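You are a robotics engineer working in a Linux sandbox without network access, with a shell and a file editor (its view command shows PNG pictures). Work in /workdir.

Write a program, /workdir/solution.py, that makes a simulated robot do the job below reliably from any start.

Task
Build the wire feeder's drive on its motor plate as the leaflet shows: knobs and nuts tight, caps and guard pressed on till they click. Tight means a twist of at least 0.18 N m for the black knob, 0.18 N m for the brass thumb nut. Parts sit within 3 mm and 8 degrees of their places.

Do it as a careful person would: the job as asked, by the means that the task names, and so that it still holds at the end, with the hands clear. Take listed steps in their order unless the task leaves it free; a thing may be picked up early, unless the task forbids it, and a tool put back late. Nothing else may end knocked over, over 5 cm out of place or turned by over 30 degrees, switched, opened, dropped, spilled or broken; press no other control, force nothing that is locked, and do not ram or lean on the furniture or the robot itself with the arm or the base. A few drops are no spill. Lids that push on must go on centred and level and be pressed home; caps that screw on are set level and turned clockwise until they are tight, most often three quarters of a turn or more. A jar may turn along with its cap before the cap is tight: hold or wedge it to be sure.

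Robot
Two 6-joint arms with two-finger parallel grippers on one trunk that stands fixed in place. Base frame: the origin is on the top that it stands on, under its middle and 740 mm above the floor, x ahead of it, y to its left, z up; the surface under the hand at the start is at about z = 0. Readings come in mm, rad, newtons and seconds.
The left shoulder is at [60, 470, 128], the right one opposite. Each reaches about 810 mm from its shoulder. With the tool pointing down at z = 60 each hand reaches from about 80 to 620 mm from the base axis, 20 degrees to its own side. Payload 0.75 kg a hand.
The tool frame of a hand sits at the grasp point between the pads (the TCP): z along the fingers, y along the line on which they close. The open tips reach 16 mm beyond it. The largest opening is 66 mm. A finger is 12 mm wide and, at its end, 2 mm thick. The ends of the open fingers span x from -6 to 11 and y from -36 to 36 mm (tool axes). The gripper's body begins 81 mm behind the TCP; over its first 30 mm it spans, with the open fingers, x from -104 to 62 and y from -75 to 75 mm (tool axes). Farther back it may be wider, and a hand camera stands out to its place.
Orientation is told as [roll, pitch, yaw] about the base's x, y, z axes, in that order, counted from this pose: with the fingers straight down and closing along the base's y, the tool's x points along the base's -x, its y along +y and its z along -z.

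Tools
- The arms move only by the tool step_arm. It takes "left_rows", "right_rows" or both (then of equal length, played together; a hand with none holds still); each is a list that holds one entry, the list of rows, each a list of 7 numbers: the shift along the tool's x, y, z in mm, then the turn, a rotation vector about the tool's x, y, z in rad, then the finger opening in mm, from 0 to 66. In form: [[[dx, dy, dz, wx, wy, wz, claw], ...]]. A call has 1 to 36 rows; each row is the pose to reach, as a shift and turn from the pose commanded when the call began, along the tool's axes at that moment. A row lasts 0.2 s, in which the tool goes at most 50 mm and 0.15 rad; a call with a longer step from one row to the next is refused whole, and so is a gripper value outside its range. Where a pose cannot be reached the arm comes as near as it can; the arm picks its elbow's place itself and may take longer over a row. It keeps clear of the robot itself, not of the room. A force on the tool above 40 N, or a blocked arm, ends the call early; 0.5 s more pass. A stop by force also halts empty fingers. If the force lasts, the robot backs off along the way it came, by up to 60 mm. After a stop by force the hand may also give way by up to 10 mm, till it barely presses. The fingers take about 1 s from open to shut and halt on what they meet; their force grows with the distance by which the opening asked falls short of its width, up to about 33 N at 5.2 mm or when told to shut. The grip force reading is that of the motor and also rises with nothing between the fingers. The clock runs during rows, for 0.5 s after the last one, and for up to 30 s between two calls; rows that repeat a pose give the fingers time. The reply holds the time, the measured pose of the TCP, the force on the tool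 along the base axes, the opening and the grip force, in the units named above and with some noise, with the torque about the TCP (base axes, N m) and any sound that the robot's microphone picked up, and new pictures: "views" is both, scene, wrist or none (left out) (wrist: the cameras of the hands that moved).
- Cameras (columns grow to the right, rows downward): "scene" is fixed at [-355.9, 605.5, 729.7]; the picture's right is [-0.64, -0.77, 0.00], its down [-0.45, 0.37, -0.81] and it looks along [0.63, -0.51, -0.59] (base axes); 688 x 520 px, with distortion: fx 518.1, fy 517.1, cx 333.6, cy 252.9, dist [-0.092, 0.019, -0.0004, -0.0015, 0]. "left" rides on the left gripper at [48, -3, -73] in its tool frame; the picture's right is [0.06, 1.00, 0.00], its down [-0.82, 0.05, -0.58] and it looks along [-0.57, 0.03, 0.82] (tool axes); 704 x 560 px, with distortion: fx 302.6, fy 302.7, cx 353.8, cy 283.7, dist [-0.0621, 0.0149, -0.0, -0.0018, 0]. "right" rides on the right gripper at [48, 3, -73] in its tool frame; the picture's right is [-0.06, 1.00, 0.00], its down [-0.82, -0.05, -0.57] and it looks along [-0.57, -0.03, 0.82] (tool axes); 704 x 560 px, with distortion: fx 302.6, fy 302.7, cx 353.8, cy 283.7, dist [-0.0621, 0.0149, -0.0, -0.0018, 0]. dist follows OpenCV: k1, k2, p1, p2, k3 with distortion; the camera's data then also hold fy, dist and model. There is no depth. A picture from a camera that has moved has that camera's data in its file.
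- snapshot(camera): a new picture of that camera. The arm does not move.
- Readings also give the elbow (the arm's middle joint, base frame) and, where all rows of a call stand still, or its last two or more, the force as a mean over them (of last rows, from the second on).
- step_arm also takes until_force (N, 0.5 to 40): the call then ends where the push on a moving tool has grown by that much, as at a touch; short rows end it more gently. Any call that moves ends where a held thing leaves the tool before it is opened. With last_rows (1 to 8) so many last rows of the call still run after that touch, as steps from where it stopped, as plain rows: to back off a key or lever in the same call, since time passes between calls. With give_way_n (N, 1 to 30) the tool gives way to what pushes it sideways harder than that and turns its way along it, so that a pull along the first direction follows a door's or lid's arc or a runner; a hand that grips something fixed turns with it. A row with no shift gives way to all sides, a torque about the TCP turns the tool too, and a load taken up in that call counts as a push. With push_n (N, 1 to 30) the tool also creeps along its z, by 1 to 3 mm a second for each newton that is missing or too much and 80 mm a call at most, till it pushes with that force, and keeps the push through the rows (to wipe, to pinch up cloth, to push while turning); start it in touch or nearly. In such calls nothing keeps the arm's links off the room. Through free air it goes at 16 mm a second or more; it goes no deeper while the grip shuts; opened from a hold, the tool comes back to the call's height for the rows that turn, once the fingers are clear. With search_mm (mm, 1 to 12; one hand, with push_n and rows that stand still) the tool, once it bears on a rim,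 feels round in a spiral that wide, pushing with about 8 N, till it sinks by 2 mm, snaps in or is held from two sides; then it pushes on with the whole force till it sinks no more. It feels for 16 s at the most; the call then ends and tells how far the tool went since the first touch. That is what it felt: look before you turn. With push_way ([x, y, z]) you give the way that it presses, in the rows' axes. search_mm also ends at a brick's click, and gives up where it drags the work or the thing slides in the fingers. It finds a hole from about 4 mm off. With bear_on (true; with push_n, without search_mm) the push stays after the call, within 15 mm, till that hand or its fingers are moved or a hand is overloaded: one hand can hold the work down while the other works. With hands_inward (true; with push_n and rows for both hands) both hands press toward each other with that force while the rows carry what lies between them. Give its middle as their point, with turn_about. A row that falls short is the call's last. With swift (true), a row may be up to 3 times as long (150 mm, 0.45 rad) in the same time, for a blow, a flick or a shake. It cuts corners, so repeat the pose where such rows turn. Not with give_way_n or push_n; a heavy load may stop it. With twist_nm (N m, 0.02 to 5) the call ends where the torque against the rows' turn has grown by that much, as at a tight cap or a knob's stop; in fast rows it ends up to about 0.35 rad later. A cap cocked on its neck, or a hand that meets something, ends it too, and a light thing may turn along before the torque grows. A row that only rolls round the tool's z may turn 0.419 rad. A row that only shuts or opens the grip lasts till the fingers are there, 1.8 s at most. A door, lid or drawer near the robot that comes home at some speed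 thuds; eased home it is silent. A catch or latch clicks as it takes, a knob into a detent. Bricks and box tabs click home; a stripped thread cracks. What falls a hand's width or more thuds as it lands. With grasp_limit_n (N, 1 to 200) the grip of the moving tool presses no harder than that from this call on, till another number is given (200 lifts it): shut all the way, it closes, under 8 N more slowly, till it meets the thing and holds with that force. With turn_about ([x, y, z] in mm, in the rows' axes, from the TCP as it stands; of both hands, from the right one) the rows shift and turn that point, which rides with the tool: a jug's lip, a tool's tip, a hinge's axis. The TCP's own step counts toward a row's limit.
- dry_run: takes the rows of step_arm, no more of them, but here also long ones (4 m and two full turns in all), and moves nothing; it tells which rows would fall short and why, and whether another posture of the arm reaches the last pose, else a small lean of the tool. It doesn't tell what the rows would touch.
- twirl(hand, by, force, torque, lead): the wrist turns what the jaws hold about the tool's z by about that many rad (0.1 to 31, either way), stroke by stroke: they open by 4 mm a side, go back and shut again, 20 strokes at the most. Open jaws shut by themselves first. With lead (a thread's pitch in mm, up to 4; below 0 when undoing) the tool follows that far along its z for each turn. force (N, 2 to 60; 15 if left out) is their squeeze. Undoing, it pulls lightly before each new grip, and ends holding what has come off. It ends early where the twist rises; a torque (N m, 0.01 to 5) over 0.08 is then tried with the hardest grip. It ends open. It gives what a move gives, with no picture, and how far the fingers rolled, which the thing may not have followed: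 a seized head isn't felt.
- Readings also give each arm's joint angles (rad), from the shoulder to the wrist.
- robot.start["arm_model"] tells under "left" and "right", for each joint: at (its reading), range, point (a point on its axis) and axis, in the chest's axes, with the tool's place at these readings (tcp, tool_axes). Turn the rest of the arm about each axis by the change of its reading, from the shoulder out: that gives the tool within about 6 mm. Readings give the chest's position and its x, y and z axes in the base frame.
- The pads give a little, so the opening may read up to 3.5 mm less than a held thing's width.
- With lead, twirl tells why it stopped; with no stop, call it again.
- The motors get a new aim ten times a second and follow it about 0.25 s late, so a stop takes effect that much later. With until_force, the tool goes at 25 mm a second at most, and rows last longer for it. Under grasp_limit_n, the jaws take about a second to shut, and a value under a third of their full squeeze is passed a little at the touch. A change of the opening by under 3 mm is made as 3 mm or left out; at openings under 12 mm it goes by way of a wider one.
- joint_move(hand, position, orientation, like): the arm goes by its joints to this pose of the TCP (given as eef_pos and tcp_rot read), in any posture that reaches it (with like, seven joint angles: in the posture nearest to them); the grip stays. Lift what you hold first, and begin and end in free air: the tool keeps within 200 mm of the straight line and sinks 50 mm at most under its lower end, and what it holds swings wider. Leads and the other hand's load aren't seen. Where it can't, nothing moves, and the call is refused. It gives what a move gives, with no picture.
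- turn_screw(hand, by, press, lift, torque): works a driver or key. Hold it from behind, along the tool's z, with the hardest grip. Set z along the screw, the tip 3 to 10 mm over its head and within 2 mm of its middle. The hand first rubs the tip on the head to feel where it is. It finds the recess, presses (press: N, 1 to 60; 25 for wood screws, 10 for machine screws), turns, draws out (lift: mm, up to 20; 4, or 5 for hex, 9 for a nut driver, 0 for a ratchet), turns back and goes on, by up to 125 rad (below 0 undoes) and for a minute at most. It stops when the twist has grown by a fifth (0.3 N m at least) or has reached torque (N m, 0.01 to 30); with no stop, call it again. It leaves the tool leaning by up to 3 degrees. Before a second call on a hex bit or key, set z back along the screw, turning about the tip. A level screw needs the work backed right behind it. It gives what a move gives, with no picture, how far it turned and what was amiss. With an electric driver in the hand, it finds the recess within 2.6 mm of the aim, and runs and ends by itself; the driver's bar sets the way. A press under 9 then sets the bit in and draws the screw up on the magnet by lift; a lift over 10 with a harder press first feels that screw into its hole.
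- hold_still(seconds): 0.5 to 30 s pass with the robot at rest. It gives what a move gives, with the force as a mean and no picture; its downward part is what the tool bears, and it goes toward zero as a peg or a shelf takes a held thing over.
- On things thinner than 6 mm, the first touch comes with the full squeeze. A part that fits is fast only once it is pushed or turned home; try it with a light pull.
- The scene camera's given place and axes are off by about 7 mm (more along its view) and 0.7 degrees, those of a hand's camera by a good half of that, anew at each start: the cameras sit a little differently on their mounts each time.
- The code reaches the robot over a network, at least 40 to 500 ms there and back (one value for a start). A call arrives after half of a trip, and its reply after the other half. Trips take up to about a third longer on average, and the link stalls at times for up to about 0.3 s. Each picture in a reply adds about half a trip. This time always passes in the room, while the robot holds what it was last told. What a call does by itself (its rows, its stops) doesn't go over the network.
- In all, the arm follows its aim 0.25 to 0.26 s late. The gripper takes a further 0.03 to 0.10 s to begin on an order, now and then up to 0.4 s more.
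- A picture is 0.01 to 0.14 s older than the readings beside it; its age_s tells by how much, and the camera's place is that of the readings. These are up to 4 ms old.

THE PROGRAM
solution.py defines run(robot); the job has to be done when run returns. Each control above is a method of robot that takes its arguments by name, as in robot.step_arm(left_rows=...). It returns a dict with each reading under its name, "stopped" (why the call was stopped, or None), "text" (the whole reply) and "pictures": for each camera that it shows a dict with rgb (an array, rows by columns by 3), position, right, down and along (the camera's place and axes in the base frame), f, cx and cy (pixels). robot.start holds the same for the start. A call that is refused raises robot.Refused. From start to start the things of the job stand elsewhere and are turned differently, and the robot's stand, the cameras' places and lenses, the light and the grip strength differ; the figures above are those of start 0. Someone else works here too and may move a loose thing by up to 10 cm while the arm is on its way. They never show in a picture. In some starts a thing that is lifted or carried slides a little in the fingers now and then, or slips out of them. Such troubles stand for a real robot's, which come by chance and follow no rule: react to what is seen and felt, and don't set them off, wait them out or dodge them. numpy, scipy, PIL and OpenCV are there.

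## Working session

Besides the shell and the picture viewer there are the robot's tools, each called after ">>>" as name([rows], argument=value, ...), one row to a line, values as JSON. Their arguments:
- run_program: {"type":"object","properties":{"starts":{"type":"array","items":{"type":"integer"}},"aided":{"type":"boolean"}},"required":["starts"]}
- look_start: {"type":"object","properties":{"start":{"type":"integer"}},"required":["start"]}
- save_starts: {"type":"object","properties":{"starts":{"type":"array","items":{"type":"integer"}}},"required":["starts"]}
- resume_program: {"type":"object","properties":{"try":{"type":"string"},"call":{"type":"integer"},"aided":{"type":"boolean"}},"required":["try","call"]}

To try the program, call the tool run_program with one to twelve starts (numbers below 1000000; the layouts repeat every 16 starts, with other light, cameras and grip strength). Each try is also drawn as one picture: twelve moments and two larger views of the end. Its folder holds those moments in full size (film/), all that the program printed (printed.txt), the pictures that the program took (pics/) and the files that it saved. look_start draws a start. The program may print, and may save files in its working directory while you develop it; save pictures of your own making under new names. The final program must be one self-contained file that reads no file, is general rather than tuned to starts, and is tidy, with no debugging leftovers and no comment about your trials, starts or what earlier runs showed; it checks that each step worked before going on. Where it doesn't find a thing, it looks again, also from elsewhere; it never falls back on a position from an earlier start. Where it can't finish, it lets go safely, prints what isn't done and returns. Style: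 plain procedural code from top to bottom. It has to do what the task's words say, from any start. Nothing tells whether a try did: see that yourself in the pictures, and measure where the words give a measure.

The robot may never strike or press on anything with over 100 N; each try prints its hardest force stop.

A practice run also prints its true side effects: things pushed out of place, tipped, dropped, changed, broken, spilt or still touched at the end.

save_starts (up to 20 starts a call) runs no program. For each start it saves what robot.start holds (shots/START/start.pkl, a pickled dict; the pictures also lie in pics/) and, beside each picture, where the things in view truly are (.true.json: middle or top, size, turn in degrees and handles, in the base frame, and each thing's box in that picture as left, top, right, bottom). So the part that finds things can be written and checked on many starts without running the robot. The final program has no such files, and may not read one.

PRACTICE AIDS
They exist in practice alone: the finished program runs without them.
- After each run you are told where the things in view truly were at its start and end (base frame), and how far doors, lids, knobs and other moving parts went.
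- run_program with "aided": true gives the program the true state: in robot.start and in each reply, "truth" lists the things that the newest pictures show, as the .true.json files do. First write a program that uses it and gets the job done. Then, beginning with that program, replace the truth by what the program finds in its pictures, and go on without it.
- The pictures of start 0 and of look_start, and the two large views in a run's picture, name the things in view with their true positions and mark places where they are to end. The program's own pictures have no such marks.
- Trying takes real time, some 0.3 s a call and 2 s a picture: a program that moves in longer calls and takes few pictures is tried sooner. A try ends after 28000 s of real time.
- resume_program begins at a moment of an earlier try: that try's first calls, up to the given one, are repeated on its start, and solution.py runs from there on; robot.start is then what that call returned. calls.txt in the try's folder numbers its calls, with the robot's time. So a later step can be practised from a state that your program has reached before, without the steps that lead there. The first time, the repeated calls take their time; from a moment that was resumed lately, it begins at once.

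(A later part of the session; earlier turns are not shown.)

```bash
cd /workdir && cat src/65_pick.py src/70_seat.py
```

```text
# ---------------------------------------------------------------- picking a part up and putting it down

def misses_near(job, tool):
    """How often a grasp at about this pose has failed."""
    return sum((np.abs(twist_of(inverse(other) @ tool)) < (6, 15, 6, 0.3, 0.3, 0.3)).all() for other in job["missed"])


def rate_pick(job, hand, part, grasp):
    """How good this grasp on a loose part is, or None."""
    tool = part["place"] @ grasp
    rating = rate(hand, tool, part["kind"]["width"] + 10, obstacles(job, but=part), 7.0)
    return None if rating is None else rating - 3 * misses_near(job, tool)


def pick_options(job, hand, part, leans=((0, 0),)):
    """The (rating, grasp) with which this hand can take the part, best first."""
    options = []
    for yaw in grasp_yaws(part["kind"]):
        for pitch, roll in leans:
            grasp = grasp_on(part["kind"], yaw, pitch, roll)
            rating = rate_pick(job, hand, part, grasp)
            if rating is not None:
                options.append((rating - abs(pitch) - 3 * abs(roll), grasp))
    return sorted(options, key=lambda option: -option[0])


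def nearest_twin(place, kind, like):
    """The pose that looks the same as place and is turned most nearly as like."""
    yaw = yaw_of(inverse(place) @ like)
    return place @ flat(0, 0, 0, yaw - wrap(yaw, kind["period"]) if kind["period"] else yaw)


def gripped(pinch, place):
    """How a part at this pose (tool frame) lies once the fingers have shut on it."""
    rotation = place[:3, :3] @ turn(np.cross(unit(place[1, :3] * pinch["axes"]), place[1, :3]))
    return pose(carry(place, pinch["grip"]) * (1, 0, 1), rotation) @ pose(-pinch["grip"])


def holding(hand):
    """Whether the part is still between the fingers; if not, it is struck from the hand."""
    if hand["held"] and read(hand, "width") < hand["held"]["width"] - 5:
        say('LOST', hand['held']['kind']['name'], tool_now(hand)[:3, 3])  # dev
        hand["last_seen"][hand["held"]["kind"]["name"]] = tool_now(hand)[:3, 3] * (1, 1, 0)
        hand["held"] = None
    return hand["held"] is not None


def widest_opening(width, tool, things):
    """An opening round a part of that width that keeps the fingers off its neighbours."""
    return next((width + spare for spare in (18, 14, 10) if clearance(hand_bodies(tool, width + spare), things, 5) > 4),
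                width + 7)


def on_plate(place):
    return place[2, 3] > 30


def on_table(place):
    """Whether a part at this pose stands upright on the table."""
    return place[2, 3] < 7 and tilt_of(place) < 0.14


def shows_well(kind, support):
    """Whether so much support for its edges proves a part; teeth give little."""
    return support > (0.25 if kind is GEAR else 0.38)


def locate(job, view, kind, place):
    """The pose of a part that is near this one, or None; and the fit's support."""
    if on_table(place):
        seen = fit_loose(study(job, view), kind, place)
        return seen["place"] if seen["merit"] > 0.3 or shows_well(kind, seen["support"]) else None, seen["support"]
    back, span = inverse(camera_of(view)), 2 if tilt_of(place) < 0.3 else 4
    blockers = fingers_in(view, 2.0) + [(join_shapes(assembly(job)), back @ job["plate"], -0.7)]
    start, _ = shift_shape(view, kind["shape"], back @ place, lattice(span, span, span, 1.0), blockers)
    doubt = [2, 2, 2, 0.03, 0.03, 0.001 if not kind["period"] else 0.15 if tilt_of(place) < 0.3 else 0.03]
    seen, support, _ = fit_shape(view, kind["shape"], start, doubt, (4, 3, 2, 1.5, 1.5), blockers)
    return inverse(back) @ seen if shows_well(kind, support) else None, support


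def clear_of(kind, place, tool, gap):
    """The tool's pose, drawn back till the fingertips are that far from a part at this pose."""
    return drawn_back(tool, gap + 16 - carry(inverse(tool) @ place, kind["shape"]["corners"])[:, 2].min())


def close_on(job, hand, kind, pinch, place, tool):
    """Brings the open fingers round the part, checks by eye that they stand right, and shuts them."""
    first, stance = place, pose(-carry(place, pinch["grip"])) @ tool

    def aim(place):
        return flat(*carry(place, pinch["grip"]), yaw_of(place @ inverse(first))) @ stance

    above = clear_of(kind, place, tool, 8)
    if not (glide(hand, above, 10.0) and settle(hand, above, 2.0, 2)):
        return False
    if pinch is not kind or on_plate(place):
        seen, _ = locate(job, look(hand), kind, place)
        place = place if seen is None else seen
        say('  above', (inverse(first) @ place)[:3, 3], seen is not None)  # dev
        if not settle(hand, clear_of(kind, place, aim(place), 5), 1.0, 4):
            return False
    if not glide(hand, aim(place), 5.0, until_force=10.0) and np.linalg.norm((tool_now(hand) - aim(place))[:3, 3]) > 6:
        return False
    for leeway in (1.0, 1.0, 1.3, 1.8):
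        seen, support = locate(job, look(hand), kind, place)
        if seen is None and pinch is kind:
            break
        place = place if seen is None else seen
        miss = (inverse(tool_now(hand)) @ aim(place))[:3, 3]
        say('  at grip', miss, support)  # dev
        if (np.abs(miss) < leeway * np.array([2.0, 3.0, 2.6])).all():
            width = set_claw(hand, 0, grasp_limit_n=200) + 1.5
            say('  width', width, pinch['width'])  # dev
            if width > 6 and abs(width - pinch["width"]) < (3.5 if pinch is kind else 5 if on_plate(place) else 20):
                hand["held"] = dict(kind=kind, width=kind["width"] if pinch is kind else width, support=support,
                                    place=gripped(pinch, inverse(tool_now(hand)) @ place))
            break
        if not settle(hand, aim(place), 1.2, 3):
            break
    return hand["held"] is not None


def pick_up(job, hand, part, grasp):
    """Looks at an upright part from near by and takes it. False if it wasn't as expected or the fingers missed it."""
    kind = part["kind"]
    place = levelled(part["place"] @ pose(kind["grip"])) @ pose(-kind["grip"])
    clear_way(job, hand)
    job["last_seen"][kind["name"]] = middle_of(part) * (1, 1, 0)
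    hand["claw"] = opening = widest_opening(kind["width"], place @ grasp, obstacles(job, but=part))
    if not travel(job, hand, clear_of(kind, place, place @ grasp, 45), rest=1):
        return False
    if not on_plate(place):
        part["clarity"] = 0.0
        again = [other for other in take_stock(job, look(hand)) if other["kind"] is kind and same_spot(part, other)]
        say('pick', kind['name'], hand['name'], middle_of(part), [(middle_of(p), round(p['merit'], 2)) for p in again])  # dev
        strike(job, part)
        if not again:
            job["missed"].append(place @ grasp)
            return False
        part, before, place = again[0], place, levelled(nearest_twin(again[0]["place"], kind, place))
        if kind["keyed"] and abs(yaw_of(inverse(before) @ place)) > 0.3:
            return False
        if clearance(hand_bodies(place @ grasp, opening), obstacles(job, but=part), 1) < -2:
            return False
    close_on(job, hand, kind, kind, place, place @ grasp)
    strike(job, part)
    if not hand["held"]:
        job["missed"].append(place @ grasp)
        set_claw(hand, opening)
        back_off(hand, 40)
    return hand["held"] is not None


def see_held(view):
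    """Fits the held part in the picture and notes how it lies in the hand. False if it can't be made out."""
    hand, tips = view["hand"], pose((0, 0, 16))
    held, blockers = hand["held"], fingers_in(view)
    kind = held["kind"]
    shape = join_shapes([(kind["shape"], inverse(tips) @ held["place"])])
    guess = inverse(camera_seat(hand, hand["flaws"])) @ tips
    doubt = np.array([1.0, 0.25, 1.0, 0.008, 0.03, 0.03 if kind["period"] else 0.004])
    place, support, _ = fit_shape(view, shape, guess, doubt, (3, 2, 1.5, 1.5), blockers)
    say('  held', (twist_of(inverse(guess) @ place) * (1, 1, 1, 57.3, 57.3, 57.3)).round(1).tolist(), support, held['support'])  # dev
    if support < 0.9 * held["support"]:
        yaws = np.arange(-0.4, 0.41, 0.1) if kind["period"] and kind["axes"].sum() > 1 else [0.0]
        starts = [shift_shape(view, shape, guess @ pose(rotation=(0, pitch, 0)) @ flat(0, 0, 0, yaw),
                              lattice(8, 0, 10, 1.0), blockers, 3.0) for pitch in np.arange(-0.7, 0.71, 0.1) for yaw in yaws]
        slid = max((fit_shape(view, shape, start, 2.5 * doubt, (6, 4, 3, 2, 1.5, 1.5), blockers)
                    for start, _ in sorted(starts, key=lambda found: -found[1])[:4]), key=lambda fit: fit[1])
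        say('  slid?', (twist_of(inverse(guess) @ slid[0]) * (1, 1, 1, 57.3, 57.3, 57.3)).round(1).tolist(), slid[1], 'SLID' * int(slid[1] > 1.25 * support))  # dev
        if slid[1] > 1.25 * support:
            place, support, _ = slid
    known = support > 0.55 * held["support"]
    if known:
        held["place"] = tips @ inverse(guess) @ place @ inverse(tips) @ held["place"]
    return known


def well_held(held):
    """Whether the part lies in the fingers squarely and deeply enough to be put in its seat."""
    x, _, z = carry(held["place"], held["kind"]["grip"]) - (0, 0, 16)
    return tilt_of(held["place"] @ DOWN) < (0.1 if held["kind"] in THREADED else 0.25) and -4 < x < 6.5 and abs(z) < 5


# ---------------------------------------------------------------- putting a part in its place on the plate

def assembly(job, but=None):
    """The plate with the parts on it, as (shape, pose in the plate's frame)."""
    return [(PLATE, np.eye(4))] + [(part["kind"]["shape"], part["place"]) for part in job["mounted"] if part is not but]


def see_plate(job, view, blockers):
    """The plate's pose as this view shows it, and the fit's support."""
    shape, camera = join_shapes(assembly(job)), camera_of(view)
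    guess = inverse(camera) @ job["plate"]
    start, _ = shift_shape(view, shape, guess, lattice(4, 4, 2, 1.0), blockers)
    place, support, _ = fit_shape(view, shape, guess, [2, 2, 1.5, .008, .008, .008], (4, 3, 2, 1.5, 1.5), blockers, start)
    say('  plate', twist_of(inverse(guess) @ place) * (1, 1, 1, 57.3, 57.3, 57.3), support)  # dev
    return camera @ place, support


def seat_options(job, hand, seat, grasp):
    """The (rating, pose on the plate) with which this hand can bring a part so held to its seat, best first."""
    kind, things = seat["kind"], fixtures(job)
    options = []
    for yaw in np.arange(0, 2 * np.pi - 0.01, kind["period"] if kind["keyed"] else np.radians(10)):
        place = seat["place"] @ flat(0, 0, 0, yaw)
        rating = rate(hand, job["plate"] @ place @ grasp, kind["width"] + 6, things, 5.0)
        if rating is not None:
            options.append((rating, place))
    return sorted(options, key=lambda option: -option[0])


def hover_height(job, hand, place):
    """How far over its seat the held part has room on all sides."""
    things, held = assembly(job), hand["held"]
    for height in np.arange(6, 70, 2.0):
        tool = raised(place, height) @ inverse(held["place"])
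        if clearance(hand_bodies(tool, held["width"], held), things, 4) > 3.5:
            break
    return height + 3


def sight_seat(job, hand, place):
    """From one picture: the tool's pose with the held part on its seat, and how far the part is from there.

    Both are None if the part doesn't show in the fingers.
    """
    view, held = look(hand), hand["held"]
    if not (holding(hand) and see_held(view)):
        return None, None
    seen = inverse(camera_seat(hand, hand["flaws"])) @ held["place"]
    plate, _ = see_plate(job, view, fingers_in(view, 1.5) + [(held["kind"]["shape"], seen, 1.5)])
    offset = inverse(plate @ place) @ tool_now(hand) @ held["place"]
    say('  offset', twist_of(offset) * (1, 1, 1, 57.3, 57.3, 57.3))  # dev
    if not held["kind"]["keyed"]:
        place, offset = place @ flat(0, 0, 0, yaw_of(offset)), flat(0, 0, 0, -yaw_of(offset)) @ offset
    return plate @ place @ inverse(held["place"]), offset


def touch_down(hand, tool, force=7.0):
    """Lowers the hand straight to this pose's height and a little past it, till it bears on something."""
    here = tool_now(hand)
    glide(hand, raised(here, tool[2, 3] - here[2, 3] - 4), 3.0, rest=2, until_force=force)
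    say('  down', tool_now(hand)[:3, 3] - tool[:3, 3], read(hand, 'contact_force'))  # dev
    return tool_now(hand)[2, 3] - tool[2, 3]


def feel_in(hand, height):
    """Pushes the held part on while it sinks, and feels round for the hole if the tool doesn't get down to this height."""
    for _ in range(5):
        before = tool_now(hand)[2, 3]
        send(hand, still(10), push_n=6.0)
        if not (holding(hand) and height < tool_now(hand)[2, 3] < before - 1.5):
            break
    if holding(hand) and tool_now(hand)[2, 3] > height:
        send(hand, still(3), push_n=10.0, search_mm=3.0)
        say('  searched', tool_now(hand)[2, 3] - height)  # dev
    relax(hand)


def insert(job, hand, place):
    """Brings the held part onto its seat, as far as it goes without turning or pressing.

    Returns the tool's pose with the part all the way home, or None.
    """
    held = hand["held"]
    kind, height = held["kind"], hover_height(job, hand, place)
    least, rest = kind["start"] + np.array((-4.0, 1.2) if kind in THREADED else (-np.inf, 1.9))
    tool = job["plate"] @ place @ inverse(held["place"])
    offset = (inverse(job["plate"] @ place) @ tool_now(hand) @ held["place"])[:3, 3]
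    if kind in THREADED + PRESSED and np.linalg.norm(offset[:2]) < 3 and offset[2] < kind["start"] + 2.0:
        return raised(tool_now(hand), -offset[2])
    if not (travel(job, hand, raised(tool, height + 14)) and glide(hand, raised(tool, height + 2), 5.0)):
        return None
    for _ in range(4):
        tool, _ = sight_seat(job, hand, place)
        if tool is None or not well_held(held) or rate(hand, tool, kind["width"], fixtures(job), 1.0) is None:
            return None
        ends = carry(held["place"], kind["ends"])
        if not (settle(hand, raised(tool, height), 0.55, 6, ends) and holding(hand)):
            return None
        say('  lined', tool_now(hand)[:3, 3] - tool[:3, 3])  # dev
        caught = touch_down(hand, tool) > rest and holding(hand)
        if caught:
            feel_in(hand, tool[2, 3] + rest)
            say('  felt', tool_now(hand)[:3, 3] - tool[:3, 3], read(hand, 'contact_force'))  # dev
        down = least < tool_now(hand)[2, 3] - tool[2, 3] < rest and side_miss(hand, tool, ends) < 2.0 and holding(hand)
        # A cap on its pin is mirrored in the roll under it, so it is judged by feel.
        if down and (kind is CAP or kind in THREADED and not caught):
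            return tool
        tool, offset = sight_seat(job, hand, place)
        if tool is None:
            return None
        misses = carry(offset, kind["ends"]) - kind["ends"]
        if least < misses[:, 2].max() < kind["start"] + 2.0 and np.abs(misses[:, :2]).max() < 2.2:
            if kind is ARM and abs(yaw_of(offset)) > 0.006:
                roll_wrist(hand, yaw_of(offset), 0.02)
            return tool
        if not glide(hand, raised(tool_now(hand), height + 4 - offset[2, 3]), 5.0):
            return None
    return None


def let_go(job, hand, width):
    """Opens the fingers as far as there is room, and draws them back."""
    if holding(hand):
        relax(hand)
    hand["held"], tool = None, tool_now(hand)
    set_claw(hand, widest_opening(width, tool, obstacles(job)))
    if side_miss(hand, tool, [(0, 0, 16)]) > 2.5:
        say('  jumped', tool_now(hand)[:3, 3] - tool[:3, 3])  # dev
        glide(hand, drawn_back(tool, 3))
    glide(hand, drawn_back(tool, 40), 7.0, rest=0)


def examine(job, view, seat):
    """What the view shows at this seat: the part's pose in the plate's frame, or None if it isn't there."""
    kind, back = seat["kind"], inverse(camera_of(view))
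    others = dict(job, mounted=[other for other in job["mounted"] if other is not seat])
    plate, _ = see_plate(others, view, fingers_in(view, 1.5) + [(kind["shape"], back @ job["plate"] @ seat["place"], 3.0)])
    blockers = fingers_in(view, 1.5) + [(join_shapes(assembly(others)), back @ plate, -0.7)]
    guess = back @ plate @ seat["place"]
    yaws = np.arange(-0.12, 0.13, 0.04) if kind["keyed"] else np.arange(0, kind["period"] or 0.1, 0.15)
    doubt = [0.5, 0.5, 1.0, 0.02, 0.02, 0.05 if kind["period"] else 0.001]

    def best_fit(places, shifts):
        start, _ = max((shift_shape(view, kind["shape"], place, shifts, blockers) for place in places),
                       key=lambda found: found[1])
        return fit_shape(view, kind["shape"], start, doubt, (4, 3, 2, 1.5, 1.5), blockers)

    turned = [guess @ flat(0, 0, 0, yaw) for yaw in yaws]
    cocked = [guess @ pose((0, 0, 5), tilt) for tilt in (*circle(0.13, 0, corners=8), *circle(0.26, 0, corners=12))]
    fits = [best_fit(turned, lattice(2.1, 2.1, 0.7, 0.7)), best_fit(turned, lattice(1, 1, 8, 1.0) + (0, 0, 10)),
            best_fit(cocked, lattice(3, 3, 4, 1.0))]
    place, support, _ = fits[np.argmax([fit[1] for fit in fits] + np.array([0.08, 0, -0.07]))]
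    say('  examine', kind['name'], *[(twist_of(inverse(guess) @ f[0]) * (1, 1, 1, 57.3, 57.3, 57.3)).round(1).tolist() + [round(f[1], 2)] for f in fits])  # dev
    return inverse(back @ plate) @ place if shows_well(kind, support) else None


def at_home(seat, place):
    """Whether a part at this pose on the plate sits as it should; None is no part."""
    if place is None:
        return False
    kind, offset = seat["kind"], inverse(seat["place"]) @ place
    turned = yaw_of(offset) * kind["keyed"]
    if kind is ARM and not -0.06 < -turned * seat["side"] < 0.02:
        return False
    return np.linalg.norm(offset[:2, 3]) < 2.6 and offset[2, 3] < 2.5 and tilt_of(offset) < 0.1 and abs(turned) < 0.11
```

```bash
cd /workdir && cat src/72_fasten.py src/75_plan.py src/90_main.py
```

```text
# ---------------------------------------------------------------- screwing on and pressing home

LEAD = 1.25 / (2 * np.pi)
ROLL_END = 2.8
# The twist to be read at rest: well over the 0.18 N m asked for, as the wrist's friction is read with it.
TIGHT = 0.3


def roll_wrist(hand, angle, step, rest=0, **options):
    """Sets the claw, then rolls the wrist (clockwise above 0). Returns whether it ran through, and how far it rolled."""
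    before = joints_now(hand)[5]
    angles = np.r_[np.linspace(0, angle, 2 + int(abs(angle) / step)), np.full(rest, angle)]
    free = send(hand, np.outer(angles, (0, 0, 0, 0, 0, 1)), **options)
    say('  roll', angle, joints_now(hand)[5] - before, tool_now(hand)[:3, 3], read(hand, 'width'), 'M%.3f' % read(hand, 'moment')[2], read(hand, 'contact_force'))  # dev
    return free, joints_now(hand)[5] - before


def new_grip(hand, kind, place, wrist, within):
    """Opens, rolls the wrist to this angle, and brings the fingers to their grip on the part at this pose."""
    hand["claw"] = kind["width"] + 12
    roll_wrist(hand, wrist - joints_now(hand)[5], 0.41)
    yaw = yaw_of(inverse(place) @ tool_now(hand) @ DOWN)
    settle(hand, place @ grasp_on(kind, yaw), within, 4)
    hand["claw"] = 0.0


def tighten(hand):
    """Turns on in small steps with the hardest grip, as long as that holds. True once the twist stays above TIGHT."""
    width, twist = set_claw(hand, 0, grasp_limit_n=200), 0.0
    for _ in range(12):
        if twist >= TIGHT or read(hand, "width") < width - 1.2 or not holding(hand):
            break
        step = 0.14 if twist < 0.12 else 0.07
        roll_wrist(hand, step, step, rest=2)
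        twist = read(hand, "moment")[2]
    return twist >= TIGHT


def screw_on(hand, tool):
    """Turns the held part, which stands on its thread, till it is tight; tool is the pose with the part home."""
    kind, home = hand["held"]["kind"], tool @ hand["held"]["place"]
    left = tool_now(hand)[2, 3] - tool[2, 3]
    start = dict(push_n=4.0)
    for _ in range(14):
        free, turned = roll_wrist(hand, ROLL_END - joints_now(hand)[5], 0.41, twist_nm=0.12, grasp_limit_n=15, **start)
        if start:
            relax(hand)
        start = {}
        left -= LEAD * turned
        if holding(hand) and (not free or left < -2):
            new_grip(hand, kind, raised(home, max(left, 0) - 1), min(joints_now(hand)[5], 1.0), 1.0)
            if tighten(hand):
                return True
        if not holding(hand):
            return False
        new_grip(hand, kind, raised(home, max(left, 0)), -ROLL_END, 1.8)
    return False


def press_down(hand):
    """Pushes along the fingers till a click is heard."""
    for force in (24.0, 30.0):
        if "snap" not in hand["heard"]:
            send(hand, still(8), push_n=force)
            say('  press', tool_now(hand)[:3, 3], read(hand, 'contact_force'), hand['heard'])  # dev
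    relax(hand)
    return "snap" in hand["heard"]


def press_with_tips(hand, kind, place):
    """Presses on the top of a part that stands at this pose, with the fingers shut."""
    yaw = yaw_of(inverse(place) @ tool_now(hand) @ DOWN)
    tool = place @ pose((*kind["grip"][:2], kind["height"])) @ upright(0, 0, 0, yaw) @ pose((-2, 0, -16))
    set_claw(hand, 0)
    if settle(hand, raised(tool, 6), 1.0, 4):
        touch_down(hand, tool)
        press_down(hand)
    back_off(hand, 30)
    set_claw(hand, OPEN)
    return "snap" in hand["heard"]


def fasten(job, hand, kind, tool):
    """Makes the held part fast on its seat as its kind calls for, and lets go. True if that was felt or heard."""
    home = tool @ hand["held"]["place"]
    fast = screw_on(hand, tool) if kind in THREADED else kind not in PRESSED or press_down(hand)
    let_go(job, hand, kind["width"])
    return fast or (kind in PRESSED and press_with_tips(hand, kind, home))


# ---------------------------------------------------------------- choosing the hand and the grasp

GOOD_ENOUGH = -4.5
LEANS = [[(0, 0)], [(pitch, roll) for pitch in (-0.2, 0, 0.2) for roll in (-0.1, 0, 0.1)],
         [(pitch, roll) for pitch in (-0.65, -0.4, 0.4, 0.65) for roll in (-0.1, 0, 0.1)]]


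def ways_to_seat(job, seat):
    """All (rating, hand, grasp, pose on the plate) for this seat; for a round part the grasp's yaw is of no account."""
    kind, ways = seat["kind"], []
    for hand in job["hands"].values():
        for yaw in grasp_yaws(kind) if kind["keyed"] else [0.0]:
            grasp = grasp_on(kind, yaw)
            ways += [(rating, hand, grasp, place) for rating, place in seat_options(job, hand, seat, grasp)[:1]]
    best = max((way[0] for way in ways), default=0)
    return [way for way in ways if way[0] > best - 1.5]


def plan_direct(job, part, ways):
    """The best (rating, hand, grasp, pose on the plate) that takes the part from the table to its seat, or None."""
    plans = []
    for rating, hand, grasp, place in ways:
        if part["kind"]["keyed"]:
            first = rate_pick(job, hand, part, grasp)
            plans += [] if first is None else [(rating + first, hand, grasp, place)]
        else:
            plans += [(rating + first, hand, other, place @ grasp @ inverse(other))
                      for first, other in pick_options(job, hand, part)[:1]]
    best = max(plans, key=lambda plan: plan[0], default=None)
    return best if best and best[0] > max(way[0] for way in ways) + GOOD_ENOUGH else None


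def free_spots(job, kind, hands):
    """Places on the table with room for such a part that all these hands reach, best first."""
    spots = lattice(200, 440, 0, 20) + (280, 0, 0)
    reach = np.array([np.linalg.norm((spots - hand["shoulder"])[:, :2], axis=1) for hand in hands])
    within = (reach.max(0) < 570) & (reach.min(0) > 250)
    spots, reach = spots[within], reach.max(0)[within]
    room = np.full(len(spots), kind["size"] / 2 + 35)
    for shape, place in obstacles(job):
        points = carry(inverse(place), spots + (0, 0, 4))
        for body in shape["bodies"]:
            if carry(place, body["corners"])[:, 2].min() < 45:
                under = np.c_[points[:, :2], np.clip(points[:, 2], *np.sort(body["corners"][:, 2])[[0, -1]])]
                room = np.minimum(room, (under @ body["planes"][:, :3].T + body["planes"][:, 3]).max(1))
    merit = room - 0.15 * np.maximum(reach, 480) - 0.01 * np.linalg.norm(spots - job["plate"][:3, 3], axis=1)
    return spots[np.argsort(-merit)]


def plan_spot(job, hand, ways):
    """A pose on the table, as upright as can be, to which the hand can bring its part and from which it can go on."""
    held, things = hand["held"], obstacles(job)
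    kind, grasp, width = held["kind"], inverse(held["place"]), held["width"] + 10
    spots = free_spots(job, kind, [hand, *(way[1] for way in sorted(ways, key=lambda way: -way[0])[:1])])
    for gap, tip in product((0, 8), (0, 0.1, 0.2, 0.3, 0.45, 0.6, 0.9, 1.2, 1.57, 1.9, 2.3, np.pi)):
        lie = pose(rotation=tip * unit(np.cross(grasp[:3, 2], (0, 0, -1)))) @ pose(-kind["middle"])
        lie = raised(lie, gap - lowest([(kind["shape"], lie)]))
        if lowest(hand_bodies(lie @ grasp, width)) < -1 or lowest([(PALM, lie @ grasp)]) < 6:
            continue
        plans = []
        for spot in spots[:200:2]:
            for yaw in np.radians(np.arange(0, 360, 30)):
                place = flat(*spot, yaw) @ lie
                rating = rate(hand, place @ grasp, width, things, 12.0)
                if rating is not None:
                    facing = 3 * unit(place[:2, 2]) @ unit((hand["shoulder"] - spot)[:2]) * (tip > 0.3)
                    plans.append((rating + clearance([(kind["shape"], place)], things, 15.0) - 15 + facing, place))
            if sum(rating > 2.5 * (tip > 0.3) for rating, _ in plans) > 10:
                break
        places = [place for rating, place in sorted(plans, key=lambda plan: -plan[0])[:25] if rating > -12]
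        if places:
            direct = (place for place in places if not tip and plan_direct(job, dict(kind=kind, place=place), ways))
            return next(direct, places[0])
    return None


def plan_pick(job, part):
    """The hand and the grasp that take the part best, leaning if need be; both None if there is none."""
    picks = []
    for leans in LEANS:
        picks += [(rating, hand, grasp) for hand in job["hands"].values()
                  for rating, grasp in pick_options(job, hand, part, leans)[:1]]
        if picks and max(pick[0] for pick in picks) > GOOD_ENOUGH:
            break
    return max(picks, key=lambda pick: pick[0], default=(0, None, None))[1:]


def put_down(job, hand, ways):
    """Sets the held part down on a free spot, from where one of these ways leads to its seat. Returns its pose or None."""
    held = hand["held"]
    for _ in range(4):
        place = plan_spot(job, hand, ways) if holding(hand) else None
        if place is None or not travel(job, hand, raised(place, 50) @ inverse(held["place"])):
            continue
        view = look(hand)
        if not holding(hand):
            break
        see_held(view)
        take_stock(job, view)
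        tool = place @ inverse(held["place"])
        say('put_down', hand['name'], twist_of(place), tilt_of(place), tilt_of(tool @ DOWN))  # dev
        if (clearance(hand_bodies(tool, held["width"] + 10, held), obstacles(job), 3.0) < 2 or joint_room(hand, tool) < 0
                or lowest([(PALM, tool)]) < 3):
            continue
        if glide(hand, raised(tool, 14), 8.0) and holding(hand):
            touch_down(hand, raised(tool, -5), 5.0)
        if not holding(hand):
            break
        place = tool_now(hand) @ held["place"]
        job["last_seen"][held["kind"]["name"]] = carry(place, held["kind"]["middle"]) * (1, 1, 0)
        let_go(job, hand, held["width"])
        return place
    return None


# ---------------------------------------------------------------- the job

def prepare(job):
    """Finds the plate, learns the arms' flaws from it and takes stock of the table. True if that worked."""
    hands = list(job["hands"].values())
    for hand in hands:
        note_sighting(job, view_of(hand, hand["reading"]["pictures"][hand["name"]]))
    calibrate(job)
    for hand in hands:
        stow(hand)
    for hand in hands[::-1]:
        if find_plate(job, hand):
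            break
        stow(hand)
    else:
        return False
    for hand in (hand, *(other for other in hands if other is not hand)):
        learnt = learn_arm(job, hand) or learn_arm(job, hand)
        stow(hand)
        if not learnt:
            return False
    views = list(survey(job, STATIONS))
    job["leaflet"] = spot_leaflet(job, views)
    if job["leaflet"] is None:
        job["leaflet"] = spot_leaflet(job, list(survey(job, FRONT_STATIONS)))
    for view in views:
        take_stock(job, view)
    say(twist_of(job['plate']), [surplus(job, k) for k in KINDS])  # dev
    clear_doubts(job, KINDS)
    say([surplus(job, k) for k in KINDS])  # dev
    return True


def look_at_seat(job, seat):
    """The pose on the plate of the part at this seat as a fresh picture shows it, or None."""
    view = view_spot(job, carry(job["plate"] @ seat["place"], (0, 0, seat["kind"]["height"])), 135.0)
    return examine(job, view, seat) if view else None


def note_mounted(job, seat, place):
    if seat["kind"] is ARM or seat["kind"] is KNOB:
        seat["place"] = flat(*seat["place"][:3, 3], yaw_of(place))
    job["mounted"].append(seat)


def follow_arm(job, seat):
    """Moves the seat of a pressure roll or cap to where its arm's pin stands."""
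    arm = next(part for part in job["mounted"] if part["kind"] is ARM and part["side"] == seat["side"])
    seat["place"] = flat(*carry(arm["place"], (ARM_LENGTH, 0, 0))[:2], seat["place"][2, 3])


def fetch(job, seat, ways):
    """Takes a part for this seat and returns the hand and the pose on the plate to bring it to.

    Returns None if it missed, or if the part first had to be set down within better reach.
    """
    kind = seat["kind"]
    parts = sorted((part for part in job["loose"] if part["kind"] is kind), key=lambda part: -part["merit"])
    parts = sorted(parts[:len(parts) - surplus(job, kind)], key=lambda part: -seat["side"] * part["place"][1, 3])
    parts = [part for part in parts if on_plate(part["place"])] or parts
    for part in parts:
        plan = plan_direct(job, part, ways)
        if plan:
            _, hand, grasp, place = plan
            say('direct', hand['name'], plan[0], max(w[0] for w in ways))  # dev
            return (hand, place) if pick_up(job, hand, part, grasp) else None
    hand, grasp = plan_pick(job, parts[0])
    say('shift', hand and hand['name'])  # dev
    if hand is None:
        strike(job, parts[0])
        rescue(job, parts[0], ways)
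    elif pick_up(job, hand, parts[0], grasp):
        place = put_down(job, hand, ways)
        if place is not None and tilt_of(place) < 0.14:
            job["loose"].append(dict(kind=kind, place=flat(*place[:2, 3], 0, yaw_of(place)), merit=1.0, clarity=0.0))
    return None


def install(job, seat, ways, hand, place):
    """Puts the held part in its seat and makes it fast. True once that was felt or heard, and seen."""
    kind = seat["kind"]
    hand["heard"] = ""
    tool = insert(job, hand, place)
    if tool is None or not holding(hand):
        say('not inserted')  # dev
        put_down(job, hand, ways)
        return False
    fast = fasten(job, hand, kind, tool)
    job["last_seen"][kind["name"]] = tool[:3, 3] * (1, 1, 0)
    place = examine(job, look(hand), seat)
    for _ in range(2):
        place = place if at_home(seat, place) else look_at_seat(job, seat)
    say('mounted?', kind['name'], fast, at_home(seat, place))  # dev
    if fast and at_home(seat, place):
        note_mounted(job, seat, place)
    return fast and at_home(seat, place)


def mount(job, seat):
    """Tries till a part sits in this seat as it should. False if it can't be found or won't go in."""
    kind, finds = seat["kind"], []
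    if kind in (PRESSURE_ROLL, CAP):
        follow_arm(job, seat)
    for _ in range(24):
        ways = ways_to_seat(job, seat)
        if not ways or any(hand["held"] for hand in job["hands"].values()):
            return False
        clear_doubts(job, (kind,))
        if surplus(job, kind) >= 0:
            fetched = fetch(job, seat, ways)
            if fetched and install(job, seat, ways, *fetched):
                return True
            continue
        part, job["mishap"] = search(job, seat, finds), True
        if part is None:
            return False
        finds.append(part)
        offset = inverse(job["plate"] @ seat["place"]) @ part["place"]
        in_seat = np.linalg.norm(offset[:2, 3]) < 6 and tilt_of(offset) < 0.3
        place = look_at_seat(job, seat) if in_seat and kind not in THREADED + PRESSED else None
        if at_home(seat, place):
            note_mounted(job, seat, place)
            return True
        if in_seat or on_table(part["place"]):
            job["loose"].append(part)
        else:
            rescue(job, part, ways)
    return False


def still_home(job, seat):
    """Whether two pictures from different sides show the part in its seat."""
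    votes = 0
    for _ in range(6):
        votes += at_home(seat, look_at_seat(job, seat))
        if votes == 2:
            return True
    return False


def check_guides(job):
    """Makes sure that the guides, which nothing holds down, are still in their pockets, and puts them back if not."""
    for seat in [seat for seat in job["mounted"] if seat["kind"] in GUIDES]:
        if not still_home(job, seat):
            job["mounted"] = [other for other in job["mounted"] if other is not seat]
            job["last_seen"][seat["kind"]["name"]] = carry(job["plate"], seat["place"][:3, 3]) * (1, 1, 0)
            mount(job, seat)


def build(job, seats):
    """Follows the leaflet as far as that works."""
    dump(job)  # dev
    for seat in seats:
        if any(seat is other for other in job['mounted']): continue  # dev
        job["mishap"] = False
        if not mount(job, seat):
            return
        if job["mishap"] or seat is seats[-1]:
            check_guides(job)
        dump(job)  # dev


def finish(job):
    """Sets down whatever is still held and takes the hands clear."""
    for hand in job["hands"].values():
        put_down(job, hand, [])
        if holding(hand):
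            touch_down(hand, raised(tool_now(hand), -lowest(hand_bodies(tool_now(hand), OPEN, hand["held"]))), 5.0)
            let_go(job, hand, hand["held"]["width"])
        park(job, hand)


def new_job(robot):
    last_seen = {}
    return dict(hands={name: new_hand(robot, name, last_seen) for name in ("left", "right")}, last_seen=last_seen,
                sightings=[], plate=np.eye(4), leaflet=None, loose=[], mounted=[], viewpoints=[], missed=[], mishap=False)


def run(robot):
    job, seats = new_job(robot), sum(leaflet_steps(), [])
    seats[:len(job['mounted'])] = job['mounted']  # dev
    try:
        if prepare(job):
            build(job, seats)
    except (robot.Refused, ValueError, cv2.error) as trouble:
        import traceback; say(traceback.format_exc())  # dev
        print("Stopped early:", trouble)
    finish(job)
    undone = [seat["kind"]["name"] for seat in seats if not any(seat is other for other in job["mounted"])]
    print("Not done: " + ", ".join(undone) if undone else "The drive is built.")
```

```bash
cd /workdir && cat src/78_stray.py
```

```text
# ---------------------------------------------------------------- parts that have fallen or been moved

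def add_clues(job, view, kind):
    """Adds a map to the view: up to 1 where it shows this kind's colours and nothing known has them, -1 at others."""
    back, colours = inverse(study(job, view)["camera"]), main_colours(kind)
    parts = [(part["kind"], back @ part["place"]) for part in job["loose"] if surplus(job, part["kind"]) <= 0]
    parts += [(seat["kind"], back @ job["plate"] @ seat["place"]) for seat in job["mounted"]]
    view["blockers"] += [(other["shape"], place, 0.0) for other, place in parts]
    shares = colour_shares(view["tints"], 1.0)
    pale = bool(colours & {"white", "silver"})
    share = np.max([0.7 * pale * shares["dark"], *(shares[colour] for colour in colours)], 0)
    deck = hidden_pixels(view, [(DECK, back @ job["plate"], -1.0)])
    alike = [(other["shape"], place, 3.5) for other, place in parts if pale or colours & main_colours(other)]
    bare = deck & ~hidden_pixels(view, [(other["shape"], place, 3.0) for other, place in parts] + fingers_in(view, 3.0))
    if bare.sum() > 200:
        unlike = np.abs(view["tints"] - np.median(view["tints"][bare], 0)) / (0.45, 0.05, 0.07)
        share = np.where(deck, share * np.clip(2 * unlike.max(2) - 1, 0, 1), share)
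    if pale or "dark" in colours:
        alike.append((POSTS, back @ job["plate"], 1.5))
    known = hidden_pixels(view, alike) | ~(view["free"] | deck) | hidden_pixels(view, fingers_in(view, 2.0))
    view["clues"] = np.where(known, np.minimum(2 * share - 1, 0), 2 * share - 1).astype(np.float32)
    return view


def clue_peaks(job, views, kind, middle=None):
    """The places on the table and over the plate where these views show the most clues, the best first."""
    peaks, (x, y) = [], job["plate"][:2, 3]
    for height in (10.0, PLATE_HEIGHT + 10, PLATE_HEIGHT + 22, PLATE_HEIGHT + 34):
        grid = np.stack(np.meshgrid(np.arange(-60, x + 430, 4.0), y + np.arange(-680, 680, 4.0), height), -1)[:, :, 0]
        over_plate = (np.abs(carry(inverse(job["plate"]), grid)[..., :2]) < (66, 104)).all(2)
        maps, weights = [], []
        for view in views:
            seen = carry(inverse(view["camera"]), grid)
            spots, distance = pixels(view, seen), np.linalg.norm(seen, axis=2)
            weights.append(in_frame(view, spots) & (seen[..., 2] > 0.45 * distance) & (distance < 480))
            clues = sample(cv2.blur(np.maximum(view["clues"], 0), (3, 3)), spots) * weights[-1]
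            maps.append(np.sqrt(cv2.GaussianBlur(clues, (0, 0), 1.5) + 0.003))
        heap = np.sum(np.multiply(maps, weights), 0) / (np.sum(weights, 0) + 0.5)
        heap = cv2.GaussianBlur(heap ** 2, (0, 0), kind["size"] / 24) * (over_plate == (height > PLATE_HEIGHT))
        if middle is not None:
            heap *= np.exp(-((grid - middle)[..., :2] ** 2).sum(2) / 110.0 ** 2)
        top = (heap == cv2.dilate(heap, np.ones((7, 7)))) & (heap > 0.05)
        peaks += zip(heap[top], grid[top])
    places = []
    for _, place in sorted(peaks, key=lambda peak: -peak[0]):
        if all(np.linalg.norm(place - other) > 35 for other in places):
            say('  peak', place, _) if len(places) < 4 else None  # dev
            places.append(place)
    return places


def ways_to_lie(kind):
    """Rotations spread over all the ways in which such a part may lie."""
    count = 90 if kind["keyed"] else 200
    spins = np.arange(0, kind["period"], np.pi / 9) if kind["keyed"] else [0.0]
    return [Rotation.from_euler("ZYZ", (2.4 * number, np.arccos(1 - 2 * number / (count - 1)), spin)).as_matrix()
            for number in range(count) for spin in spins]


def cover_clues(views, kind, place, shifts):
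    """After the best of these shifts: the area of the clues under the part's outline, its pose, and the outline's area."""
    covered, area, cell = 0.0, 0.0, kind["size"] ** 0.5 / 3.5
    for view in views:
        back = inverse(view["camera"])
        middle = carry(back, carry(place, kind["middle"]) + np.vstack([np.zeros(3), shifts]))
        step = cell * view["f"] / middle[0, 2]
        outlines = [pixels(view, carry(back @ place, corners)) / step for corners, colour in kind["solids"]
                    if colour == kind["solids"][0][1]]
        corner = np.vstack(outlines).min(0)
        canvas = np.zeros((np.ptp(np.vstack(outlines), axis=0)[::-1] + 2).astype(int), np.uint8)
        for outline in outlines:
            cv2.fillConvexPoly(canvas, cv2.convexHull(np.round(16 * (outline - corner)).astype(np.int32)), 1, shift=4)
        spots, moves = step * (corner + np.argwhere(canvas)[:, ::-1]), pixels(view, middle)
        spots = np.float32(spots + (moves[1:] - moves[0])[:, None])
        covered += cv2.remap(view["near clues"], spots, None, cv2.INTER_NEAREST).sum(1) * cell ** 2
        area += spots.shape[1] * cell ** 2
    return covered.max(), pose(shifts[covered.argmax()]) @ place, area


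def fit_views(views, kind, place):
    """Fits a part's pose to the edges of all these views, each of which may be a little off. Also gives the support."""
    shape, place = join_shapes([(kind["shape"], pose(-kind["middle"]))]), place @ pose(kind["middle"])
    for play_room, reaches in ((0.15, (6, 4, 3)), (0.08, (4, 3, 2)), (0.015, (3, 2, 1.5))):
        doubt = np.array([2.5, 2.5, 2.5, play_room, play_room, play_room if kind["period"] else 0.001])
        weight, pull, supports = 0.2 * np.diag(1 / doubt ** 2), 0, []
        for view in views:
            guess = inverse(view["camera"]) @ place
            start, _ = shift_shape(view, shape, guess, lattice(2, 2, 2, 1.0), view["blockers"])
            seen, support, told = fit_shape(view, shape, guess, doubt, reaches, view["blockers"], start)
            scale = whitener(told, [1.5, 1.5, 1.5, 0.02, 0.02, 0.02])
            weight, pull = weight + scale.T @ scale, pull + scale.T @ scale @ twist_of(inverse(guess) @ seen)
            supports.append(support)
        step = np.linalg.solve(weight, pull)
        place = place @ pose(step[:3], step[3:])
    return place @ pose(-kind["middle"]), np.mean(sorted(supports)[len(views) // 3:])


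def same_lie(kind, place, other):
    change = inverse(place) @ other
    return tilt_of(change) < 0.45 and (not kind["keyed"] or abs(wrap(yaw_of(change), kind["period"])) < 0.45)


def fit_stray(job, views, kind, spot, guesses):
    """A record of the part that lies in any way near this spot, or at one of the guessed poses; None if none shows."""
    for view in views:
        depth = carry(inverse(view["camera"]), spot)[2] - 12
        view["near clues"] = cv2.GaussianBlur(view["clues"] * ~hidden_pixels(view, view["blockers"], depth), (0, 0), 1.5)
    span = max(9, kind["size"] / 5)
    tries = [cover_clues(views, kind, pose(spot, lie) @ pose(-kind["middle"]), lattice(span, span, span, span / 2))
             for lie in ways_to_lie(kind)]
    starts = []
    for _, place, _ in sorted(tries, key=lambda found: -found[0]):
        if len(starts) < 14 and not any(same_lie(kind, place, other) for other in starts):
            starts.append(place)
    fits = []
    for place in starts:
        best = cover_clues(views, kind, place, lattice(6, 6, 6, 2.0))
        for step in np.vstack([size * sign * np.eye(3) for size in (0.2, 0.1, 0.05) for sign in (1, -1)]):
            turned = best[1] @ pose(kind["middle"], step) @ pose(-kind["middle"])
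            best = max(best, cover_clues(views, kind, turned, lattice(1.5, 1.5, 1.5, 1.5)), key=lambda found: found[0])
        fits.append(fit_views(views, kind, best[1]))
    level = max((found for found in tries if tilt_of(found[1]) < 0.01), key=lambda found: found[0])[1]
    level = raised(level, PLATE_HEIGHT * (spot[2] > PLATE_HEIGHT) - level[2, 3])
    _, level, _ = cover_clues(views, kind, level, lattice(9, 9, 0, 1.5))
    fits += [fit_views(views, kind, place) for place in (level, *guesses)]
    middle = max(fits, key=lambda fit: fit[1])[0] @ pose(kind["middle"])
    fits += [fit_views(views, kind, middle @ pose((0, 0, along), (np.pi, 0, 0)) @ pose(-kind["middle"]))
             for along in (-4, 0, 4)]
    covers = [cover_clues(views, kind, place, lattice(1, 1, 1, 1.0)) for place, _ in fits]
    area, parts = np.median([cover[2] for cover in covers]), []
    for (place, support), cover in zip(fits, covers):
        if kind in REVERSIBLE and place[2, 2] < 0:
            place = place @ pose((0, 0, kind["height"]), (np.pi, 0, 0))
        body = [(kind["shape"], place)]
        sunk = -min(lowest(body) + 1.5, clearance(body, obstacles(job), 0.0) + 3, 0)
        parts.append(dict(kind=kind, place=place, support=support, clarity=9.0, checked=True,
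                          merit=cover[0] / area + support - 0.03 * sunk + 0.08 * (abs(place[2, 2]) > 0.99)))
    parts.sort(key=lambda part: -part["merit"])
    say('  stray', kind['name'], middle_of(parts[0]), [(round(np.degrees(tilt_of(p['place']))), round(p['support'], 2), round(p['merit'], 2)) for p in parts[:3]])  # dev
    if kind is PRESSURE_ROLL:
        parts[0]["merit"] = max(parts[0]["merit"], 3 * parts[0]["support"] - 1.3)
    note('stray', kind['name'], spot, guesses, parts[0]['place'], _plain(job))  # dev
    return parts[0] if parts[0]["merit"] > 0.6 and shows_well(kind, parts[0]["support"] + 0.08) else None


def clue_views(job, kind, spot, distance):
    """Pictures of this spot from three sides, with their clues."""
    views = []
    for _ in range(3):
        view = view_spot(job, spot, distance, slant=-0.35)
        views += [add_clues(job, view, kind)] if view else []
    return views


def inspect(job, seat, spot):
    """Looks closely round this spot for a part for the seat. Returns its record, or None."""
    kind, home = seat["kind"], job["plate"] @ seat["place"]
    for _ in range(2):
        views = clue_views(job, kind, spot, 150.0 + kind["size"] / 4)
        peaks = clue_peaks(job, views, kind, spot) if views else []
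        near_home = np.linalg.norm((spot - home[:3, 3])[:2]) < 40
        if not views or not (peaks or near_home):
            return None
        aim, spot = spot, peaks[0] if peaks else carry(home, kind["middle"])
        if np.linalg.norm(aim - spot) < 45:
            break
    return fit_stray(job, views, kind, spot, [raised(home, height) for height in (0, kind["start"] + 4) if near_home])


def search(job, seat, earlier):
    """Looks for a missing part where it was last, round there, on the plate and all over. Returns its record, or None.

    earlier are the records that former searches gave: a find at the same spot has to be the clearer for each of them.
    """
    kind, finds = seat["kind"], []

    def spots():
        last = job["last_seen"].get(kind["name"])
        if last is not None:
            over_plate = (np.abs(carry(inverse(job["plate"]), last)[:2]) < (62, 100)).all()
            last = last + (0, 0, 10 + PLATE_HEIGHT * over_plate)
            yield last
            yield from clue_peaks(job, clue_views(job, kind, last, 270.0), kind)[:2]
        yield from clue_peaks(job, clue_views(job, kind, job["plate"][:3, 3], 230.0), kind)[:2]
        for stations in (STATIONS, OTHER_STATIONS):
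            yield from clue_peaks(job, [add_clues(job, view, kind) for view in survey(job, stations)], kind)[:3]

    for spot in spots():
        say('search', kind['name'], spot)  # dev
        part = inspect(job, seat, spot)
        if part:
            repeats = sum(np.linalg.norm(middle_of(part) - middle_of(other)) < 20 for other in earlier)
            finds.append((part["merit"] - 0.15 * repeats, part))
            if finds[-1][0] > 0.65:
                break
    if not finds:
        return None
    _, part = max(finds, key=lambda find: find[0])
    job["loose"] = [other for other in job["loose"] if surplus(job, other["kind"]) <= 0 or not same_spot(part, other)]
    return part


def plan_rescue(job, part):
    """The (hand, pinch, tool pose) that takes a fallen part, or None.

    On the table it is taken from as near its top as can be; among the things on the plate, from above.
    """
    kind, place = part["kind"], part["place"]
    body, options = (kind["shape"], place), []
    for pinch in kind["pinches"]:
        for yaw in np.radians(np.arange(0, 360, 6)):
            askew = skew(pinch, place, yaw)
            for pitch in np.arange(-0.9, 0.91, 0.075) if askew < 0.45 else ():
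                tool = upright(*carry(place, pinch["grip"]), yaw, pitch) @ pose((-2, 0, -12))
                lift = max(0, 2 - lowest(hand_bodies(tool, pinch["width"])[1:]))
                angle = np.arccos(np.clip(-tool[:3, 2] @ place[:3, 2], -1, 1))
                slant = 0.5 * angle + 5 * abs(pitch) if on_plate(place) else angle + 5 * max(angle - 0.8, 0)
                options.append((slant + 6 * askew + 0.6 * lift + 3 * misses_near(job, tool), pinch, raised(tool, lift)))
    things, best = obstacles(job) + [body], (-np.inf, None)
    for cost, pinch, tool in sorted(options, key=lambda option: option[0]):
        if 0.5 - cost < best[0]:
            break
        for hand in job["hands"].values():
            ratings = [rate(hand, drawn_back(tool, way), pinch["width"] + 10, things, 4.5) for way in (0, 20)]
            if None not in ratings and min(ratings) - cost > best[0] and ease(hand, clear_of(kind, place, tool, 30)) > 0:
                if clearance(hand_bodies(tool, pinch["width"] + 4), things, 0.0) > -1:
                    best = min(ratings) - cost, (hand, pinch, tool)
    say('rescue', kind['name'], best[0], best[1] and (best[1][0]['name'], best[1][1]['grip'], best[1][1]['width'], round(tilt_of(best[1][2] @ DOWN), 2)))  # dev
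    return best[1]


def rescue(job, part, ways):
    """Takes a fallen part and sets it on the table as nearly upright as the hand can."""
    kind, place, plan = part["kind"], part["place"], plan_rescue(job, part)
    job["last_seen"][kind["name"]] = middle_of(part) * (1, 1, 0)
    if plan is None:
        return
    hand, pinch, tool = plan
    job["loose"].append(part)
    clear_way(job, hand)
    hand["claw"] = opening = widest_opening(pinch["width"], tool, obstacles(job))
    there = travel(job, hand, clear_of(kind, place, tool, 30))
    strike(job, part)
    if there and close_on(job, hand, kind, pinch, place, tool):
        put_down(job, hand, ways)
    else:
        job["missed"].append(tool)
        set_claw(hand, opening)
        back_off(hand, 40)
```

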